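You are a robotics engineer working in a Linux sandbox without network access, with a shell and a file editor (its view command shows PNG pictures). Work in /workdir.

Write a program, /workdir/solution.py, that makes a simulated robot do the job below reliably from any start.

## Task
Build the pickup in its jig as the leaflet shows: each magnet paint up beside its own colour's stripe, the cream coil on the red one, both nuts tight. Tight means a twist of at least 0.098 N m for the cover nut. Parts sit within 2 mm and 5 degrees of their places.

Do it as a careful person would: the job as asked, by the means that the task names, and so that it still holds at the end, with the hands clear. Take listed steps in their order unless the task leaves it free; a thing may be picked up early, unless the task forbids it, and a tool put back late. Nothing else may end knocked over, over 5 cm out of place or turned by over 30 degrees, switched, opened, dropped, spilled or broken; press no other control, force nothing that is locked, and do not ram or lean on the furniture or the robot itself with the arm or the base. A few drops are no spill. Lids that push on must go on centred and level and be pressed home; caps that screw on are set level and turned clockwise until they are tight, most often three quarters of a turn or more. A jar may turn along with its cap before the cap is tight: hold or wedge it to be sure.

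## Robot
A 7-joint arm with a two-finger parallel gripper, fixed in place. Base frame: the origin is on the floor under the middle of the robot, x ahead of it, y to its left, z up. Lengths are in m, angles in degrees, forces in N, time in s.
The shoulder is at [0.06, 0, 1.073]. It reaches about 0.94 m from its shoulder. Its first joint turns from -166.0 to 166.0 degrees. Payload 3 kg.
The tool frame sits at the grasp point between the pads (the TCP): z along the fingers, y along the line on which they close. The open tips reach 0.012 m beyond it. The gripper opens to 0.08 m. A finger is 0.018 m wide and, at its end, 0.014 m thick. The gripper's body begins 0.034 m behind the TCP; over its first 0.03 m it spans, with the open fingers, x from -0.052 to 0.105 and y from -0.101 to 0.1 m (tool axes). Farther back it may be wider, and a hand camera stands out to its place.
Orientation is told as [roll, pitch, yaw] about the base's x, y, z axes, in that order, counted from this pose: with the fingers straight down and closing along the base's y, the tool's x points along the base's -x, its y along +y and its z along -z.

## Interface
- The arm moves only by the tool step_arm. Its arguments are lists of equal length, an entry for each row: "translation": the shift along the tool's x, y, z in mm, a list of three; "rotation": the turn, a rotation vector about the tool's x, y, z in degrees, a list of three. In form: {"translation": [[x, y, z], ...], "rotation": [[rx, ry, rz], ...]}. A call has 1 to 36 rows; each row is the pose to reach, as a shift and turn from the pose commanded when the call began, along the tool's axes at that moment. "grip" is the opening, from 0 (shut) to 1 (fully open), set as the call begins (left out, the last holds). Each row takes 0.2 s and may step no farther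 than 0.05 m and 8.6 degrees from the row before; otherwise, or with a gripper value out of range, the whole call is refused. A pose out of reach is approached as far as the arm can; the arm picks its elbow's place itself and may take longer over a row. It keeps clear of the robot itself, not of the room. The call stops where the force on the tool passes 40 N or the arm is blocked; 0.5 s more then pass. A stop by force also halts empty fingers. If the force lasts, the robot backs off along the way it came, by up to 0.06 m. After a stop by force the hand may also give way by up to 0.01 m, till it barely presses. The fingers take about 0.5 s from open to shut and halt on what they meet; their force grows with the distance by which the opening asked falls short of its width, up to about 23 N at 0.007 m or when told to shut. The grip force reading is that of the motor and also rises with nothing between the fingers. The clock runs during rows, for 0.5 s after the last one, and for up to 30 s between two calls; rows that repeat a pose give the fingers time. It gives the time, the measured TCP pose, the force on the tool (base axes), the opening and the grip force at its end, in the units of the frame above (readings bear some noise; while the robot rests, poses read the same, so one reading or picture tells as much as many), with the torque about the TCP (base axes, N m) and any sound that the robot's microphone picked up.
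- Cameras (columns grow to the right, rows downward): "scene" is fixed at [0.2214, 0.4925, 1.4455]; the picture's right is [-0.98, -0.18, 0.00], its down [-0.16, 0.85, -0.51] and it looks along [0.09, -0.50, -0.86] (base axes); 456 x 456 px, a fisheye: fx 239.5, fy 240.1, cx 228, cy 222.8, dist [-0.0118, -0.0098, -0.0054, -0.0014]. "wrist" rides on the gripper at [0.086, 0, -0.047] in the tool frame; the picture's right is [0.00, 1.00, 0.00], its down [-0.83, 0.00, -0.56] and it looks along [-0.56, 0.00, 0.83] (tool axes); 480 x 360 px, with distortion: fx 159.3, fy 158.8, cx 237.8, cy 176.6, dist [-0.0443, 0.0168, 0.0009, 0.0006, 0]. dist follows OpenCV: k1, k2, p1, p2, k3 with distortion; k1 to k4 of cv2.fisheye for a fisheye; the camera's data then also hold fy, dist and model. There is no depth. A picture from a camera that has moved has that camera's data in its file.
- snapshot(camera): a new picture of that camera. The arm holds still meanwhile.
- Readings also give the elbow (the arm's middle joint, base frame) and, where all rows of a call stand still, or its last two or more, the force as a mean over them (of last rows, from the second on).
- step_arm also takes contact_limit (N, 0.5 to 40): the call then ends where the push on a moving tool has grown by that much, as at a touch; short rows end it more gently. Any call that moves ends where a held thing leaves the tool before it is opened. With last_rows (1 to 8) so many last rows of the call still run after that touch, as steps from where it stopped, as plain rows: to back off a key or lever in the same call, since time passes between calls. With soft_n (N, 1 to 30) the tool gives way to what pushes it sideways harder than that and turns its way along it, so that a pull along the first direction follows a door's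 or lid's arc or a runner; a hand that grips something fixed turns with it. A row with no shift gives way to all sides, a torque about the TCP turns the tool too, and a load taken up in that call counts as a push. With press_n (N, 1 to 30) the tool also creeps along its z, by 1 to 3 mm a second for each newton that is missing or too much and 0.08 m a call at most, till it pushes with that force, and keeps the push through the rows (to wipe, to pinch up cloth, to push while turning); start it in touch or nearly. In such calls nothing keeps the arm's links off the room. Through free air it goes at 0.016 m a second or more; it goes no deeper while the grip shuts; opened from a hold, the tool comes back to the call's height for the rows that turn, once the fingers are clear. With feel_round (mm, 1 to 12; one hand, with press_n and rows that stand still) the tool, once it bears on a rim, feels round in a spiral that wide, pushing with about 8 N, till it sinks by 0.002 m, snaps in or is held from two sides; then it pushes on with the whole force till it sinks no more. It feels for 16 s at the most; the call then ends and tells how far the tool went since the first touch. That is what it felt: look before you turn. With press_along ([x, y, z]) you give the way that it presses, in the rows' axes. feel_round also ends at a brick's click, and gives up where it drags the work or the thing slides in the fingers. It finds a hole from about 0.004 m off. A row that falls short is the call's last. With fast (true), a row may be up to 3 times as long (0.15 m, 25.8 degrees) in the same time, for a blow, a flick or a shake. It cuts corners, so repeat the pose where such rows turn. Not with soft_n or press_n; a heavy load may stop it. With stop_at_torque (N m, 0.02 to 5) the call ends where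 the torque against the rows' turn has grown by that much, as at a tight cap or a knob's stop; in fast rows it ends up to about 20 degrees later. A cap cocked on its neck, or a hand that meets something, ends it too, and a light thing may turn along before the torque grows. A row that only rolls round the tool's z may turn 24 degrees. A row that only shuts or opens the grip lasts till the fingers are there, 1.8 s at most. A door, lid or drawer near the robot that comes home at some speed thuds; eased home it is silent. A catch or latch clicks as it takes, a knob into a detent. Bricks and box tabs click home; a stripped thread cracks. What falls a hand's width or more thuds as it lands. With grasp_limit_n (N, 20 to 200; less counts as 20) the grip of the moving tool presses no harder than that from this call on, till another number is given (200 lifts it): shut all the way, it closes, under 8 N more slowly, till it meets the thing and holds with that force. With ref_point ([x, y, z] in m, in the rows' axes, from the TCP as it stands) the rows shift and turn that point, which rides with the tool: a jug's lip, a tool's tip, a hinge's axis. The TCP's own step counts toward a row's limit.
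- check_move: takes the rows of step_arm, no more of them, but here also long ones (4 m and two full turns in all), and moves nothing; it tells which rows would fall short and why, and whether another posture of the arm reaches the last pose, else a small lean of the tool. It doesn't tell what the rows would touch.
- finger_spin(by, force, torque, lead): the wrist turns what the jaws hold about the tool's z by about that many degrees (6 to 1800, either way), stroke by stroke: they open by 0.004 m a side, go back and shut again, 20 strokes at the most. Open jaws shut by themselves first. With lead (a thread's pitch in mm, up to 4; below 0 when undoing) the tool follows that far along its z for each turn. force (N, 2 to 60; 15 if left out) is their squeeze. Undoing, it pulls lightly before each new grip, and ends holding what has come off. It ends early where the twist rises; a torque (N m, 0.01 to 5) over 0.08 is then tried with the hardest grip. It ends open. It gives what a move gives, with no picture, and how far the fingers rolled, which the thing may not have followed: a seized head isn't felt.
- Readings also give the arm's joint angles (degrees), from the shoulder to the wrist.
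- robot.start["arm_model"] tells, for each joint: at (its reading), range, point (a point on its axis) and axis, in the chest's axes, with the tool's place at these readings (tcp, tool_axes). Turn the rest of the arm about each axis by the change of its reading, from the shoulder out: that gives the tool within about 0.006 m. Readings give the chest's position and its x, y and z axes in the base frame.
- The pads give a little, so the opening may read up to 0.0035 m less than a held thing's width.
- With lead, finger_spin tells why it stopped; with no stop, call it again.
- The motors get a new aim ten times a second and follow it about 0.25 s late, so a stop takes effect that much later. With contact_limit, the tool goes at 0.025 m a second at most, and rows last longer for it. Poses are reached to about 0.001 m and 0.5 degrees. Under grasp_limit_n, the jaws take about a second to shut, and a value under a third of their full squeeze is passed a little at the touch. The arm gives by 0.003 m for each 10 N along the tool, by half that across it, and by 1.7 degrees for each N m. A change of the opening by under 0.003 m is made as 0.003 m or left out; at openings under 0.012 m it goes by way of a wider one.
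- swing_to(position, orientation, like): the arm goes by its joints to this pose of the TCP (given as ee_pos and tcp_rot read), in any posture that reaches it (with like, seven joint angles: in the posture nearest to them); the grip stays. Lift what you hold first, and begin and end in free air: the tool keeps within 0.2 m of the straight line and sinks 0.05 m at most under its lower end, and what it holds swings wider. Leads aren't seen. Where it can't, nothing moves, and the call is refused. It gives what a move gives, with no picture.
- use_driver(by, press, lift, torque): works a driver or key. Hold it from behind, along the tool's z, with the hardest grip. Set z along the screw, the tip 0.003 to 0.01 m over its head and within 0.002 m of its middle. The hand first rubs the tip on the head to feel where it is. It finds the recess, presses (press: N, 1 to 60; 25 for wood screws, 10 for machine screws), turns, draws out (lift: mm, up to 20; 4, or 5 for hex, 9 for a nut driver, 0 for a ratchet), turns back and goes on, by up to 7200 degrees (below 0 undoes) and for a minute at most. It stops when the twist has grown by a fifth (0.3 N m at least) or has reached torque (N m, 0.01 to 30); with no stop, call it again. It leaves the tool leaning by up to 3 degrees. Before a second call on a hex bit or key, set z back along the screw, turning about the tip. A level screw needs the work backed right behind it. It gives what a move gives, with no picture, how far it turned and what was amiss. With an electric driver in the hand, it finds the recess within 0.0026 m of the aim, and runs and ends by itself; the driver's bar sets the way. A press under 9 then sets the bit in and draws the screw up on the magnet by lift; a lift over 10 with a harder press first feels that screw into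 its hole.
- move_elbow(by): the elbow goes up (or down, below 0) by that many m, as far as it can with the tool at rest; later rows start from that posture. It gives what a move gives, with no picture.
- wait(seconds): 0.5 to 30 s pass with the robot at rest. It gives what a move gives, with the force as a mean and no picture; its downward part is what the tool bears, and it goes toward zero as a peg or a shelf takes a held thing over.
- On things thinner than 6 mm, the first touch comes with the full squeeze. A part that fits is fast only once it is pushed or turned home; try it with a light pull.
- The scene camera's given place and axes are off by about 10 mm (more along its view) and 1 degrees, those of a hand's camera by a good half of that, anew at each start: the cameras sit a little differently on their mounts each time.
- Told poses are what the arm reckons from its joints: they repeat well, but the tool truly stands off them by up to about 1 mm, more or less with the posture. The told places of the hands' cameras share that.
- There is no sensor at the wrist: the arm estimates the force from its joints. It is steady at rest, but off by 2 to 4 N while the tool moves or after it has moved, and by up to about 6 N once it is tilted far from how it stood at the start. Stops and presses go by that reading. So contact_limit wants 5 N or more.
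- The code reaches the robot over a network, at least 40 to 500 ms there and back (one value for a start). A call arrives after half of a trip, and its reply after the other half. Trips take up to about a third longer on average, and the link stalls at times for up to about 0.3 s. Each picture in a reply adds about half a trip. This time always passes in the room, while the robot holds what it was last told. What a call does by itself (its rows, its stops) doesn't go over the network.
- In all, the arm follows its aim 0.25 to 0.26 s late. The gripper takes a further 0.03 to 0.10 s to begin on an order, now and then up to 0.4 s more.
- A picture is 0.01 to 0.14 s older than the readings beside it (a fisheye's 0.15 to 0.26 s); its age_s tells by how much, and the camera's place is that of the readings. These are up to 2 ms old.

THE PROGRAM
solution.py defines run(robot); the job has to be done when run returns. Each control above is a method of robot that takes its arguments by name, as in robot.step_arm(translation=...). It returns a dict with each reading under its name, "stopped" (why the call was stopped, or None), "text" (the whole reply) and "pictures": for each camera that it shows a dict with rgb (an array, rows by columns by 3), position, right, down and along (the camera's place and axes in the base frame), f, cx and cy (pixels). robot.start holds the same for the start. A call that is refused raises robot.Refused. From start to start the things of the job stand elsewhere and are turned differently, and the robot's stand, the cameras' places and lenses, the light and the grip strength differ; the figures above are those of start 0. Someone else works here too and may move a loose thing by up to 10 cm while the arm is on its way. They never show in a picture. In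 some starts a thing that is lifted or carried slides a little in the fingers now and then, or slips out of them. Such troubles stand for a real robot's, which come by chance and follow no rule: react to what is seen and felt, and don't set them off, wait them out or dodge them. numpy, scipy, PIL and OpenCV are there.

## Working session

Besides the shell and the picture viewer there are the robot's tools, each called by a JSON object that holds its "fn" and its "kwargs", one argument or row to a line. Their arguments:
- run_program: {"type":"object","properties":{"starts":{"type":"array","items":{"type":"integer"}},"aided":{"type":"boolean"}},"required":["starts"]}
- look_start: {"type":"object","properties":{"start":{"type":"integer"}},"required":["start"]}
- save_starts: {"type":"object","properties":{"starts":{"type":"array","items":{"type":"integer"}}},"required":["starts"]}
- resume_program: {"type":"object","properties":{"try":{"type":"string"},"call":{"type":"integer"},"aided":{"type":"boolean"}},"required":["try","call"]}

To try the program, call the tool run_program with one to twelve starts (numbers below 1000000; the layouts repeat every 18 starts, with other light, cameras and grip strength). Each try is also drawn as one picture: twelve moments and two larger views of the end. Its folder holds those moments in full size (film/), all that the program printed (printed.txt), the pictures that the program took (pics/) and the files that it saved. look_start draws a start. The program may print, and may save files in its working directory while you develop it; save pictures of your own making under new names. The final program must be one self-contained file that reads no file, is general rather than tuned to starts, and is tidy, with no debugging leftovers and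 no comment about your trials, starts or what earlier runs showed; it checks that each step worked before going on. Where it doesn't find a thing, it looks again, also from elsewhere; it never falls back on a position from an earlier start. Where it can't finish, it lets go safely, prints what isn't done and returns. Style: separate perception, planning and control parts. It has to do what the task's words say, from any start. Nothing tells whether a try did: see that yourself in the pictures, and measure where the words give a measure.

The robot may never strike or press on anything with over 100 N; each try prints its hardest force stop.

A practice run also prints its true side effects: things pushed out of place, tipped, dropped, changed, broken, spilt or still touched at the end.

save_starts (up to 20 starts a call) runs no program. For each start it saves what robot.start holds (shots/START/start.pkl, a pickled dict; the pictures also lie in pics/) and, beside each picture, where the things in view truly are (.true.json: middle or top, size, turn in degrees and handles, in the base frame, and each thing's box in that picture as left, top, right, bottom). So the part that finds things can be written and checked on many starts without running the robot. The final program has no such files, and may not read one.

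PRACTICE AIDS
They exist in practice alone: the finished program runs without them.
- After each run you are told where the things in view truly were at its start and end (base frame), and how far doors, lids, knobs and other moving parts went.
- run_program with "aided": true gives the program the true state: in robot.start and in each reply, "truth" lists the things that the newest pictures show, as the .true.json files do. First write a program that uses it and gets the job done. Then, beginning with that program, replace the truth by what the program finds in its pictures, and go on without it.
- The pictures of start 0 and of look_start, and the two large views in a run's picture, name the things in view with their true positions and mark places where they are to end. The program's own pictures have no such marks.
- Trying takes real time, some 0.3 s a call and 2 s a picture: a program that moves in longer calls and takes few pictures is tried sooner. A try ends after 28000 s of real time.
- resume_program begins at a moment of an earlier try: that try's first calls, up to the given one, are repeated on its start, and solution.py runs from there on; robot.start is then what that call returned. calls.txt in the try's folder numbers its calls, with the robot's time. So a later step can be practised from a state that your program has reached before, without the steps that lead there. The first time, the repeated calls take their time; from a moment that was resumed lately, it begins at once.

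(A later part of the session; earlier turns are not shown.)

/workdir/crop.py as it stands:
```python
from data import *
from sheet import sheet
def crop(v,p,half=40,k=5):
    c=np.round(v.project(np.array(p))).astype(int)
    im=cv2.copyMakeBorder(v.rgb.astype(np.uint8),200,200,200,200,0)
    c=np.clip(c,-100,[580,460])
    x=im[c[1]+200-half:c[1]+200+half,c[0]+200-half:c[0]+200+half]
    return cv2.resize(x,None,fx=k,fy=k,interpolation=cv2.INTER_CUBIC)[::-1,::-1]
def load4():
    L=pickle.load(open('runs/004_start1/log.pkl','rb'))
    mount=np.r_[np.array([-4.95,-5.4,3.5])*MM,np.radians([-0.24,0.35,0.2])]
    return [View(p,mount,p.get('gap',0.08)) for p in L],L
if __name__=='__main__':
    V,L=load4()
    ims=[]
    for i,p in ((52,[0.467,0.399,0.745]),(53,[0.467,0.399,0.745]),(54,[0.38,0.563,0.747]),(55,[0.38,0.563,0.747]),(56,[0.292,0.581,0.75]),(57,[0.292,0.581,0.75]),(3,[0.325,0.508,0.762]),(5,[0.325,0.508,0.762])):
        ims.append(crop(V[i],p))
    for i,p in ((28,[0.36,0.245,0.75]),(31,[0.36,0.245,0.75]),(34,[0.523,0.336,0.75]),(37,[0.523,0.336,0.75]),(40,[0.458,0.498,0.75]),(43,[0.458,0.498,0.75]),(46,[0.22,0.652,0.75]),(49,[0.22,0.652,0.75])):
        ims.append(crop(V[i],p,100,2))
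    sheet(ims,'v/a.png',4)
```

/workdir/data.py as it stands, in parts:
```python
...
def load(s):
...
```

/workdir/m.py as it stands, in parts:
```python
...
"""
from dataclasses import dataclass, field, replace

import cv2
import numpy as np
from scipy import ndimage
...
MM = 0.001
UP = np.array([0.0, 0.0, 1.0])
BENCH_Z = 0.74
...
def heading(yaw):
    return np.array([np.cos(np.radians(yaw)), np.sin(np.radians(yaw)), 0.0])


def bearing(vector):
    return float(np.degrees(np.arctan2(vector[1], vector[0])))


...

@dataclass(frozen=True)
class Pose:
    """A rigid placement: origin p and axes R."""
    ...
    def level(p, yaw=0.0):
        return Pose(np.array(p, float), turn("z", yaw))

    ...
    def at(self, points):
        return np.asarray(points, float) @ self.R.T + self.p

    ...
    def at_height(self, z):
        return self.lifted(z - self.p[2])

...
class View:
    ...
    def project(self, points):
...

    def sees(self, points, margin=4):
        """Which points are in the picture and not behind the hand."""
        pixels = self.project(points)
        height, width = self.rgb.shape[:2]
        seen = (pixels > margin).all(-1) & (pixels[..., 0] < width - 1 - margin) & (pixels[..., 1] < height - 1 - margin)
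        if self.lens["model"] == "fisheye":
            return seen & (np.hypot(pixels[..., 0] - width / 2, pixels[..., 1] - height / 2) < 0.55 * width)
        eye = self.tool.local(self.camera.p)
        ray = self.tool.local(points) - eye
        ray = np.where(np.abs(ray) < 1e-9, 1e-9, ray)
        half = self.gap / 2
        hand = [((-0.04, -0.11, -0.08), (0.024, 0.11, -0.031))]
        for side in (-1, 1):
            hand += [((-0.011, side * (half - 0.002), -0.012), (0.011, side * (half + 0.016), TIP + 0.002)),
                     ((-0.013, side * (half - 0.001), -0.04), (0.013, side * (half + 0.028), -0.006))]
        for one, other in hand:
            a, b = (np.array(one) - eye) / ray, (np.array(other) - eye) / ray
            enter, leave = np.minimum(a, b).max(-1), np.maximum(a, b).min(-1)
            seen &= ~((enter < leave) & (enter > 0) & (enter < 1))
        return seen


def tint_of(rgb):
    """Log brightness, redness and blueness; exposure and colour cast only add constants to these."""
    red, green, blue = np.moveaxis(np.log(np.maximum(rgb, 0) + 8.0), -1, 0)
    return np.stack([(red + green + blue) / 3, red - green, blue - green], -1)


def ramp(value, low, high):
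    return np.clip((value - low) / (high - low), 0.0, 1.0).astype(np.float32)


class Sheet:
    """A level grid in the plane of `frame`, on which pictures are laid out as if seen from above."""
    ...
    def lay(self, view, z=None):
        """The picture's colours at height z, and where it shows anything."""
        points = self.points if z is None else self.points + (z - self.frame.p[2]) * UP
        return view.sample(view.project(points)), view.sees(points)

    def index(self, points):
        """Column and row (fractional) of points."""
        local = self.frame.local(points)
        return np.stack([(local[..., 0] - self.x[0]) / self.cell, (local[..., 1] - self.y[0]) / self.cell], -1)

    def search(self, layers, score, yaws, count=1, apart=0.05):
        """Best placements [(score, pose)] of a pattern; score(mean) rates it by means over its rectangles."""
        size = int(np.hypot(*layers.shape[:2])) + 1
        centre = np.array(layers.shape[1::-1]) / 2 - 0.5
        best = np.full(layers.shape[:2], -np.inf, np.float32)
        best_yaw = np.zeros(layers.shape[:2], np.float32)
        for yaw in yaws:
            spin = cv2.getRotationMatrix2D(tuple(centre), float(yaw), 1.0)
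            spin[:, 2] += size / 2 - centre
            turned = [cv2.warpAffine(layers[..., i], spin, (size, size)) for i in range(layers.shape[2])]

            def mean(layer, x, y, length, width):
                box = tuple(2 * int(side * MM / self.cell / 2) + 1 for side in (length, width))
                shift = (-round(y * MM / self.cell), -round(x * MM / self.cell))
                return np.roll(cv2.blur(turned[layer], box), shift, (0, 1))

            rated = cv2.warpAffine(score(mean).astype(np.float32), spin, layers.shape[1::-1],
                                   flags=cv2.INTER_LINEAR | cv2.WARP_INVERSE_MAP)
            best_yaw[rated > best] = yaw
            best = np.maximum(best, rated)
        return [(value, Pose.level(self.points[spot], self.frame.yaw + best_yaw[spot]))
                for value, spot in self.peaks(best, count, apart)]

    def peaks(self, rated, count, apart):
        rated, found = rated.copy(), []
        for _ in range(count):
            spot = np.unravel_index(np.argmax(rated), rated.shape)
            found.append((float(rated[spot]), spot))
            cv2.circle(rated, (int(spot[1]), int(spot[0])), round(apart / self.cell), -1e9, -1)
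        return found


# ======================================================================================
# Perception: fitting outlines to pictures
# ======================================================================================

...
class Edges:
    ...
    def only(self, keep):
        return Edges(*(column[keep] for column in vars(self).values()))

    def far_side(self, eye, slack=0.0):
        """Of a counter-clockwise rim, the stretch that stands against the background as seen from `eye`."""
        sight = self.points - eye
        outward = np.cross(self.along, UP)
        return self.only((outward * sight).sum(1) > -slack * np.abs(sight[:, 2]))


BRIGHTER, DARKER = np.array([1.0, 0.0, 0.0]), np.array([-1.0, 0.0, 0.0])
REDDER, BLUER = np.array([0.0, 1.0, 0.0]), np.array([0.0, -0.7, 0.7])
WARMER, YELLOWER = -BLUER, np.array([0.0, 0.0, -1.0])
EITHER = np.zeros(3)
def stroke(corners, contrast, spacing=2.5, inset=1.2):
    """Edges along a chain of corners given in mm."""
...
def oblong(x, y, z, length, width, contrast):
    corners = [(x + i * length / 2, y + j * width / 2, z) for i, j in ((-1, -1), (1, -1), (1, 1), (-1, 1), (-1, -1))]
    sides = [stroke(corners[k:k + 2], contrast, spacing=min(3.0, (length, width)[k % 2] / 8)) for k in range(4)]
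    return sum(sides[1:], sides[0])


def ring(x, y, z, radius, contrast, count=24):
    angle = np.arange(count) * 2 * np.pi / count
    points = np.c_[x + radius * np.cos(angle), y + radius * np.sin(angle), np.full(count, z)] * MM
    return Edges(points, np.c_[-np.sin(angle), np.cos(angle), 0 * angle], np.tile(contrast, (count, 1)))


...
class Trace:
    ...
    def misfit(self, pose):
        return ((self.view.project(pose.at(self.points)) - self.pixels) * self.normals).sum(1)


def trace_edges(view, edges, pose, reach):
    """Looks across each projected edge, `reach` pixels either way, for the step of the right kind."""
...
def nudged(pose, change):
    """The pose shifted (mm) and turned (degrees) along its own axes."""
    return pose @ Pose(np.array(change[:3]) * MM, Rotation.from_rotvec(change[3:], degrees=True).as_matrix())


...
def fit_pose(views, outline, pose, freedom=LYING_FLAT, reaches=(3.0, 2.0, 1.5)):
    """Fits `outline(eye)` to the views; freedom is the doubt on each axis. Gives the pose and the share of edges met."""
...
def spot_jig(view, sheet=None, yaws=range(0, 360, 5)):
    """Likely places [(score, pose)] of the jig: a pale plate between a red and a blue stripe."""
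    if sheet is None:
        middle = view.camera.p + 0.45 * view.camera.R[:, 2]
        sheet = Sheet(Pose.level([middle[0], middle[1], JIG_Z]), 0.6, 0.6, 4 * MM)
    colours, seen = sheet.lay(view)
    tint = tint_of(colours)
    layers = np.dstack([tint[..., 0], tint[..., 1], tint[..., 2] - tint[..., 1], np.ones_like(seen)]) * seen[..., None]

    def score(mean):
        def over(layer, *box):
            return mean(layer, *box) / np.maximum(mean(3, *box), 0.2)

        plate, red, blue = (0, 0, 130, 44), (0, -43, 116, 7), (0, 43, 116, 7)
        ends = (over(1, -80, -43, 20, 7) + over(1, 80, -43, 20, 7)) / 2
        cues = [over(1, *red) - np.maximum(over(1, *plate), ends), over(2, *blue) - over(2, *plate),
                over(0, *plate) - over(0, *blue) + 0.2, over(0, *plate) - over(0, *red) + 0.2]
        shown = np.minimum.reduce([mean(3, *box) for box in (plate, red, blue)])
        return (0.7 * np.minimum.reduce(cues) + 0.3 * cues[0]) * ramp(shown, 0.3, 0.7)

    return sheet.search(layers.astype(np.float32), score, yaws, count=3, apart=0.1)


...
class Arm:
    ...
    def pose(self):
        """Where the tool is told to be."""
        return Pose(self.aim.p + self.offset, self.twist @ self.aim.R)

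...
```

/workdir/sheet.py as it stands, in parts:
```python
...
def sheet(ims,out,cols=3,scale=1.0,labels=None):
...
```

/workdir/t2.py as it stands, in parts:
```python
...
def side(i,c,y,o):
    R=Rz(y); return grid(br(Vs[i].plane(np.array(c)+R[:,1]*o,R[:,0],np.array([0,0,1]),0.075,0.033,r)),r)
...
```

```bash
cd /workdir && rm src/p3_jig.py && python3 - <<'EOF'
s=open('src/p2_view.py').read()
s=s.replace('''    def sees(self, points, margin=4):''','''    @cached_property
    def bench_tint(self):
        """Tint of the bare bench, which is the bluer part of what lies before the camera."""
        middle = Pose.level(self.camera.p + 0.1 * self.camera.R[:, 2]).at_height(BENCH_Z)
        colours, seen = Sheet(middle, 0.25, 0.25, 5 * MM).lay(self)
        tints = tint_of(colours)[seen]
        warmth = tints[:, 1] - tints[:, 2]
        return np.median(tints[warmth <= np.quantile(warmth, 0.3)], 0)

    def sees(self, points, margin=4):''')
old=s[s.index('    def search('):s.index('    def peaks(')]
new='''    def search(self, layers, score, yaws, count=1, apart=0.05):
        """Best placements [(score, pose)] of a pattern; score(mean) rates it by means of named layers over rectangles."""
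        shape = self.points.shape[:2]
        size = int(np.hypot(*shape)) + 1
        centre = np.array(shape[::-1]) / 2 - 0.5
        best, best_yaw = np.full(shape, -np.inf, np.float32), np.zeros(shape, np.float32)
        for yaw in yaws:
            spin = cv2.getRotationMatrix2D(tuple(centre), float(yaw), 1.0)
            spin[:, 2] += size / 2 - centre
            turned = {}

            def mean(layer, x, y, length, width):
                if layer not in turned:
                    turned[layer] = cv2.warpAffine(layers[layer].astype(np.float32), spin, (size, size))
                box = tuple(2 * int(side * MM / self.cell / 2) + 1 for side in (length, width))
                shift = (-round(y * MM / self.cell), -round(x * MM / self.cell))
                return np.roll(cv2.blur(turned[layer], box), shift, (0, 1))

            rated = cv2.warpAffine(score(mean).astype(np.float32), spin, shape[::-1],
                                   flags=cv2.INTER_LINEAR | cv2.WARP_INVERSE_MAP)
            best_yaw[rated > best] = yaw
            best = np.maximum(best, rated)
        return [(value, Pose.level(self.points[spot], self.frame.yaw + best_yaw[spot]))
                for value, spot in self.peaks(best, count, apart)]

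    def covered(self, pose, length, width):
        """The cells under a rectangle (mm) centred on the pose."""
        local = np.abs(Pose.level(pose.p, pose.yaw).local(self.points))
        return (local[..., 0] <= length * MM / 2) & (local[..., 1] <= width * MM / 2)

    def disc(self, radius):
        cells = 2 * round(radius / self.cell) + 1
        return cv2.getStructuringElement(cv2.MORPH_ELLIPSE, (cells, cells))

'''
s=s.replace(old,new)
open('src/p2_view.py','w').write(s)
s=open('src/p1_camera.py').read()
s=s.replace("from dataclasses import dataclass, field, replace\n","from dataclasses import dataclass, field, replace\nfrom functools import cached_property\nfrom itertools import product\n")
open('src/p1_camera.py','w').write(s)
s=open('src/p4_jig.py').read()
old=s[s.index('    layers = np.dstack'):s.index('    return sheet.search')]
new='''    light, red, blue = np.moveaxis(tint, -1, 0) * seen
    layers = dict(light=light, red=red, blue=blue - red, seen=seen)

    def score(mean):
        def over(layer, *box):
            return mean(layer, *box) / np.maximum(mean("seen", *box), 0.2)

        plate, near, far = (0, 0, 130, 44), (0, -43, 116, 7), (0, 43, 116, 7)
        ends = (over("red", -80, -43, 20, 7) + over("red", 80, -43, 20, 7)) / 2
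        cues = [over("red", *near) - np.maximum(over("red", *plate), ends), over("blue", *far) - over("blue", *plate),
                over("light", *plate) - np.maximum(over("light", *far), over("light", *near)) + 0.2]
        shown = np.minimum.reduce([mean("seen", *box) for box in (plate, near, far)])
        return (0.7 * np.minimum.reduce(cues) + 0.3 * cues[0]) * ramp(shown, 0.3, 0.7)

'''
s=s.replace(old,new).replace("layers.astype(np.float32), score","layers, score")
open('src/p4_jig.py','w').write(s)
s=open('src/p3_edges.py').read()
old=s[s.index('    def far_side'):s.index('BRIGHTER, DARKER')]
new='''    def turned_from(self, eye):
        """Which points of a counter-clockwise rim lie on the side that faces away from `eye`."""
        return (np.cross(self.along, UP) * (self.points - eye)).sum(1) > 0

    def far_side(self, eye):
        return self.only(self.turned_from(eye))

    def near_side(self, eye):
        return self.only(~self.turned_from(eye))


'''
s=s.replace(old,new)
s=s.replace('''@dataclass
class Trace:''','''def flanks(x, y, low, high, radius, eye, contrast):
    """The two sides of an upright cylinder, as seen from `eye`."""
    towards = eye / MM - (x, y, 0)
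    spread = np.degrees(np.arccos(radius / max(np.hypot(*towards[:2]), radius)))
    right, left = (np.array([x, y, 0]) + radius * heading(bearing(towards) + way * spread) for way in (1, -1))
    return (stroke([right + low * UP, right + high * UP], contrast, spacing=1.5)
            + stroke([left + high * UP, left + low * UP], contrast, spacing=1.5))


def joined(edges):
    return sum(edges[1:], edges[0])


@dataclass
class Trace:''')
s=s.replace('''    sides = [stroke(corners[k:k + 2], contrast, spacing=min(3.0, (length, width)[k % 2] / 8)) for k in range(4)]
    return sum(sides[1:], sides[0])''','''    return joined([stroke(corners[k:k + 2], contrast, spacing=min(3.0, (length, width)[k % 2] / 8)) for k in range(4)])''')
open('src/p3_edges.py','w').write(s)
EOF
cat > src/p5_parts.py <<'EOF'
# ======================================================================================
# Perception: what the parts look like (mm, from the middle of each part's underside)
# ======================================================================================

D = dict(tray_l=101.0, tray_w=53.0, wall=14.5, gap=16.0, post_x=61.0, post_r=5.0, post_z=23.5, ear_x=68.0, ear_w=8.0, floor=2.0,
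         paint_l=94.0, paint_w=20.0, coil_r=5.0, coil_w=11.5, coil_l=48.0, pitch=18.0, coil_z=14.0,
         cov_r=5.6, cov_y=12.9, cov_l=105.5, cov_w=57.5, cov_z=16.0, cov_ear=61.3, cov_er=2.65, cov_low=0.0,
         nut_r=7.5, nut_h=2.2, nut_z=11.0, pole_r=4.6, pole_z=20.0, lie_r=4.7, lie_l=20.0, rest_l=120.0, rest_w=96.0, rest_z=4.0,
         hold_x=33.0, hold_y=18.0, hold_r=5.3, hold_z=16.0, mag_z=6.0)


def baseplate_outline(eye):
    rim = oblong(0, 0, D['wall'], D['tray_l'], D['tray_w'], EITHER).far_side(eye)
    rim = rim.only((np.abs(rim.points[:, 0]) > (D['gap'] + 1) * MM) & (np.abs(rim.points[:, 1]) > 9 * MM))
    foot = oblong(0, 0, 0, D['tray_l'], D['tray_w'], EITHER).near_side(eye)
    edges = [rim, foot.only(np.abs(foot.points[:, 1]) > 9 * MM)]
    for x in (-D['post_x'], D['post_x']):
        edges += [flanks(x, 0, 10, D['post_z'], D['post_r'], eye, YELLOWER), ring(x, 0, D['post_z'], D['post_r'], YELLOWER).far_side(eye)]
    return joined(edges)


def magnet_outline(paint):
    return lambda eye: oblong(0, 0, D['mag_z'], D['paint_l'], D['paint_w'], paint)


def coil_outline(shade):
    def outline(eye):
        top = oblong(0, 0, D['coil_z'], 2 * D['coil_l'], 2 * D['coil_w'], shade)
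        top = top.only((np.abs(top.points[:, 0]) < 37 * MM) | (np.abs(top.points[:, 1]) < 3 * MM))
        holes = [ring(k * D['pitch'], 0, D['coil_z'], D['coil_r'], DARKER) for k in range(-2, 3)]
        return joined([top if shade is BRIGHTER else top.far_side(eye)] + holes)
    return outline


def cover_outline(eye):
    top, foot = oblong(0, 0, D['cov_z'], D['cov_l'], D['cov_w'], DARKER).far_side(eye), oblong(0, 0, D['cov_low'], D['cov_l'], D['cov_w'], DARKER).near_side(eye)
    holes = [ring(k * D['pitch'], y, D['cov_z'], D['cov_r'], DARKER, 16) for k in range(-2, 3) for y in (-D['cov_y'], D['cov_y'])]
    holes += [ring(x, 0, D['cov_z'], D['cov_er'], EITHER, 12) for x in (-D['cov_ear'], D['cov_ear'])]
    return joined([side.only(np.abs(side.points[:, 1]) > 17 * MM) for side in (top, foot)] + holes)


def nut_outline(eye):
    return ring(0, 0, D['nut_z'], D['nut_r'], BRIGHTER + YELLOWER, 32) + ring(0, 0, D['nut_z'], D['nut_h'], DARKER, 12)


def pole_outline(eye):
    return ring(0, 0, D['pole_z'], D['pole_r'], WARMER, 32)


def lying_pole_outline(eye):
    return oblong(0, 0, 6, D['lie_l'], 2 * D['lie_r'], WARMER)


def rest_outline(eye):
    return oblong(0, 0, D['rest_z'], D['rest_l'], D['rest_w'], WARMER).far_side(eye) + oblong(0, 0, 0, D['rest_l'], D['rest_w'], WARMER).near_side(eye)


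def holder_outline(eye):
    return joined([ring(k * D['hold_x'], y, D['hold_z'], D['hold_r'], DARKER, 12) for k in range(-2, 3) for y in (-D['hold_y'], D['hold_y'])])


def bar(material, length, width):
    """Pattern of a bar: terms (weight, material, x, y, length, width)."""
    return [(1, material, 0, 0, length - 4, width - 4)] + [
        term for side in (-1, 1) for term in ((-0.3, material, 0, side * (width / 2 + 5), length, 4),
                                              (-0.2, material, side * (length / 2 + 5), 0, 4, width))]


@dataclass(frozen=True, eq=False)
class Kind:
    name: str
    size: tuple
    outline: object
    pattern: list = ()
    blocks: list = ()    # (x, y, length, width, top), where the plain box of `size` is too coarse


BASEPLATE = Kind("baseplate", (136, 53, 36), baseplate_outline,
                 bar("pale", 101, 53) + [(0.4, "brass", x, 0, 10, 10) for x in (-61, 61)],
                 [(0, 0, 101, 53, 14.5), (-59.5, 0, 17, 16, 36), (59.5, 0, 17, 16, 36)])
RED_MAGNET = Kind("red magnet", (96, 22, 6), magnet_outline(REDDER), bar("red", 96, 22))
BLUE_MAGNET = Kind("blue magnet", (96, 22, 6), magnet_outline(BLUER), bar("blue", 96, 22))
CREAM_COIL = Kind("cream coil", (96, 23, 14), coil_outline(BRIGHTER),
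                  bar("pale", 96, 23) + [(-0.1, "pale", x, 0, 5, 5) for x in range(-36, 37, 18)])
BLACK_COIL = Kind("black coil", (96, 23, 14), coil_outline(DARKER), bar("dark", 96, 23))
COVER = Kind("cover", (142, 58, 16), cover_outline, bar("dark", 105, 58)[:1] + [
    (weight, "dark", side * x, side * y, length, width) for side in (-1, 1)
    for weight, x, y, length, width in ((-0.3, 0, 35, 105, 4), (0.1, 62, 0, 12, 12))],
             [(0, 0, 106, 58, 16), (0, 0, 142, 26, 16)])
REST = Kind("magnet rest", (120, 96, 14), rest_outline, bar("wood or paint", 120, 96) + [(-0.5, "hole", 0, 0, 110, 90)],
            [(0, 0, 120, 96, 4), (-29, 0, 8, 96, 14), (29, 0, 8, 96, 14)])
HOLDER = Kind("pole holder", (170, 76, 16), holder_outline, bar("wood", 170, 76))
JIG = Kind("jig", (186, 100, 12), None, blocks=[(0, 0, 186, 100, 12), (0, 0, 150, 66, 17)])
NUT = Kind("nut", (15, 15, 11), nut_outline)
POLE = Kind("pole piece", (9.4, 9.4, 20), pole_outline)
LYING_POLE = Kind("lying pole piece", (20, 9.4, 9.4), lying_pole_outline)


@dataclass(eq=False)
class Thing:
    kind: Kind
    pose: Pose

    def covers(self, sheet, margin=0.0):
        length, width, height = self.kind.size
        return [(sheet.covered(self.pose @ Pose.level([x * MM, y * MM, 0]), along + 2 * margin, across + 2 * margin), top)
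                for x, y, along, across, top in self.kind.blocks or [(0, 0, length, width, height)]]

    def footprint(self, sheet, margin=0.0):
        return np.any([cells for cells, _ in self.covers(sheet, margin)], 0)


EOF
cat > dims.py <<'EOF'
from crop import *
import m,sys
KIND={'baseplate':BASEPLATE,'red magnet':RED_MAGNET,'blue magnet':BLUE_MAGNET,'cream coil':CREAM_COIL,'black coil':BLACK_COIL,'pickup cover':COVER,'magnet rest':REST,'pole holder':HOLDER,'cover nut':NUT,'pole piece':POLE}
def truth_pose(t): return Pose.level([*t['centre'][:2],round(t['foot_top_z'][0],3)],t['yaw'])
def overlay(v,outline,pose,half=100,k=3):
    im=crop(v,pose.p+0.01*UP,half,k)[::-1,::-1].copy()
    c=np.clip(np.round(v.project(pose.p+0.01*UP)).astype(int),-100,[580,460])
    tr=trace_edges(v,outline(pose.local(v.camera.p)),pose,2.0)
    for p,q,w in zip(v.project(pose.at(tr.points)),tr.pixels,tr.weights):
        a=((p-c+half+0.5)*k-0.5); b=((q-c+half+0.5)*k-0.5)
        cv2.circle(im,(round(a[0]*16),round(a[1]*16)),16,(0,255,0) if w>0.25 and np.linalg.norm(p-q)<0.8 else (255,0,255),-1,cv2.LINE_AA,4)
    return im[::-1,::-1]
def fit_dims(cases,outline,names):
    """cases: [(views,pose)]"""
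    for it in range(4):
        cases=[(vs,fit_pose(vs,outline,p)[0]) for vs,p in cases]
        A=[];b=[];n=len(names)
        for ci,(vs,p) in enumerate(cases):
            for v in vs:
                eye=p.local(v.camera.p); e=outline(eye); keep=v.sees(p.at(e.points)); tr=trace_edges(v,e,p,1.5)
                if not len(tr.points): continue
                r=tr.misfit(p); J=np.zeros((len(r),n+3*len(cases)))
                for i,k in enumerate(names):
                    m.D[k]+=1e-3; e2=outline(eye); m.D[k]-=1e-3
                    if len(e2.points)!=len(e.points): J=None; break
                    J[:,i]=(((v.project(p.at(e2.points[keep]))-tr.pixels)*tr.normals).sum(1)-r)/1e-3
                if J is None: continue
                for i,ax in enumerate((0,1,5)):
                    d=np.zeros(6); d[ax]=1e-3; J[:,n+3*ci+i]=(tr.misfit(nudged(p,d))-r)/1e-3
                w=tr.weights/np.sqrt(1+(r/0.4)**2); A.append(J*w[:,None]); b.append(-r*w)
        A=np.vstack(A+[0.3*np.eye(A[0].shape[1])]); b=np.concatenate(b+[np.zeros(A.shape[1])])
        x=np.linalg.lstsq(A,b,rcond=None)[0]
        for i,k in enumerate(names): m.D[k]+=1.3*x[i]
    print({k:round(m.D[k],2) for k in names},'rms',np.sqrt((b**2).mean()).round(3))
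    return cases
if __name__=='__main__':
    V,L=load4()
    T=[]
    for p in L:
        for t in p.get('truth') or []:
            if not any(t['name']==u['name'] and t['centre']==u['centre'] for u in T): T.append(t)
    if not T: T=load(1)[2]
    g=lambda n:truth_pose([t for t in T if t['name']==n][0])
    ims=[]
    for n,idx,names in (('baseplate',range(22,28),'tray_l tray_w wall post_x post_r post_z'),('cream coil',range(28,34),'coil_r coil_w coil_l pitch coil_z'),('black coil',range(34,40),'coil_r coil_w coil_l pitch coil_z'),
        ('pickup cover',range(40,46),'cov_r cov_y cov_l cov_w cov_z cov_ear cov_er pitch'),('red magnet',range(46,52),'paint_l paint_w mag_z'),('blue magnet',range(46,52),'paint_l paint_w mag_z'),('magnet rest',range(46,52),'rest_l rest_w rest_z')):
        print(n,end=' ')
        (vs,p),=fit_dims([([V[i] for i in idx],g(n))],KIND[n].outline,names.split())
        if n in('baseplate','pickup cover','magnet rest'): ims+=[overlay(vs[i],KIND[n].outline,p,130,2) for i in (0,1,3)]
    sheet(ims,'v/a.png',3)
EOF
cat > mk.sh <<'EOF'
#!/bin/sh
cd /workdir; cat src/p[0-9]_*.py > m.py
EOF
chmod +x mk.sh; ./mk.sh; python3 dims.py
```

```text
baseplate {'tray_l': np.float64(100.58), 'tray_w': np.float64(52.63), 'wall': np.float64(14.21), 'post_x': np.float64(60.98), 'post_r': np.float64(4.41), 'post_z': np.float64(23.07)} rms 0.207
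cream coil {'coil_r': np.float64(4.9), 'coil_w': np.float64(11.24), 'coil_l': np.float64(47.67), 'pitch': np.float64(17.99), 'coil_z': np.float64(14.24)} rms 0.18
black coil {'coil_r': np.float64(5.0), 'coil_w': np.float64(11.14), 'coil_l': np.float64(47.62), 'pitch': np.float64(18.01), 'coil_z': np.float64(14.16)} rms 0.145
pickup cover {'cov_r': np.float64(5.57), 'cov_y': np.float64(12.8), 'cov_l': np.float64(105.09), 'cov_w': np.float64(57.64), 'cov_z': np.float64(16.65), 'cov_ear': np.float64(61.09), 'cov_er': np.float64(2.59), 'pitch': np.float64(18.04)} rms 0.172
red magnet {'paint_l': np.float64(93.96), 'paint_w': np.float64(19.33), 'mag_z': np.float64(6.02)} rms 0.191
blue magnet {'paint_l': np.float64(93.92), 'paint_w': np.float64(19.45), 'mag_z': np.float64(6.2)} rms 0.209
magnet rest {'rest_l': np.float64(119.9), 'rest_w': np.float64(95.91), 'rest_z': np.float64(4.94)} rms 0.197
```

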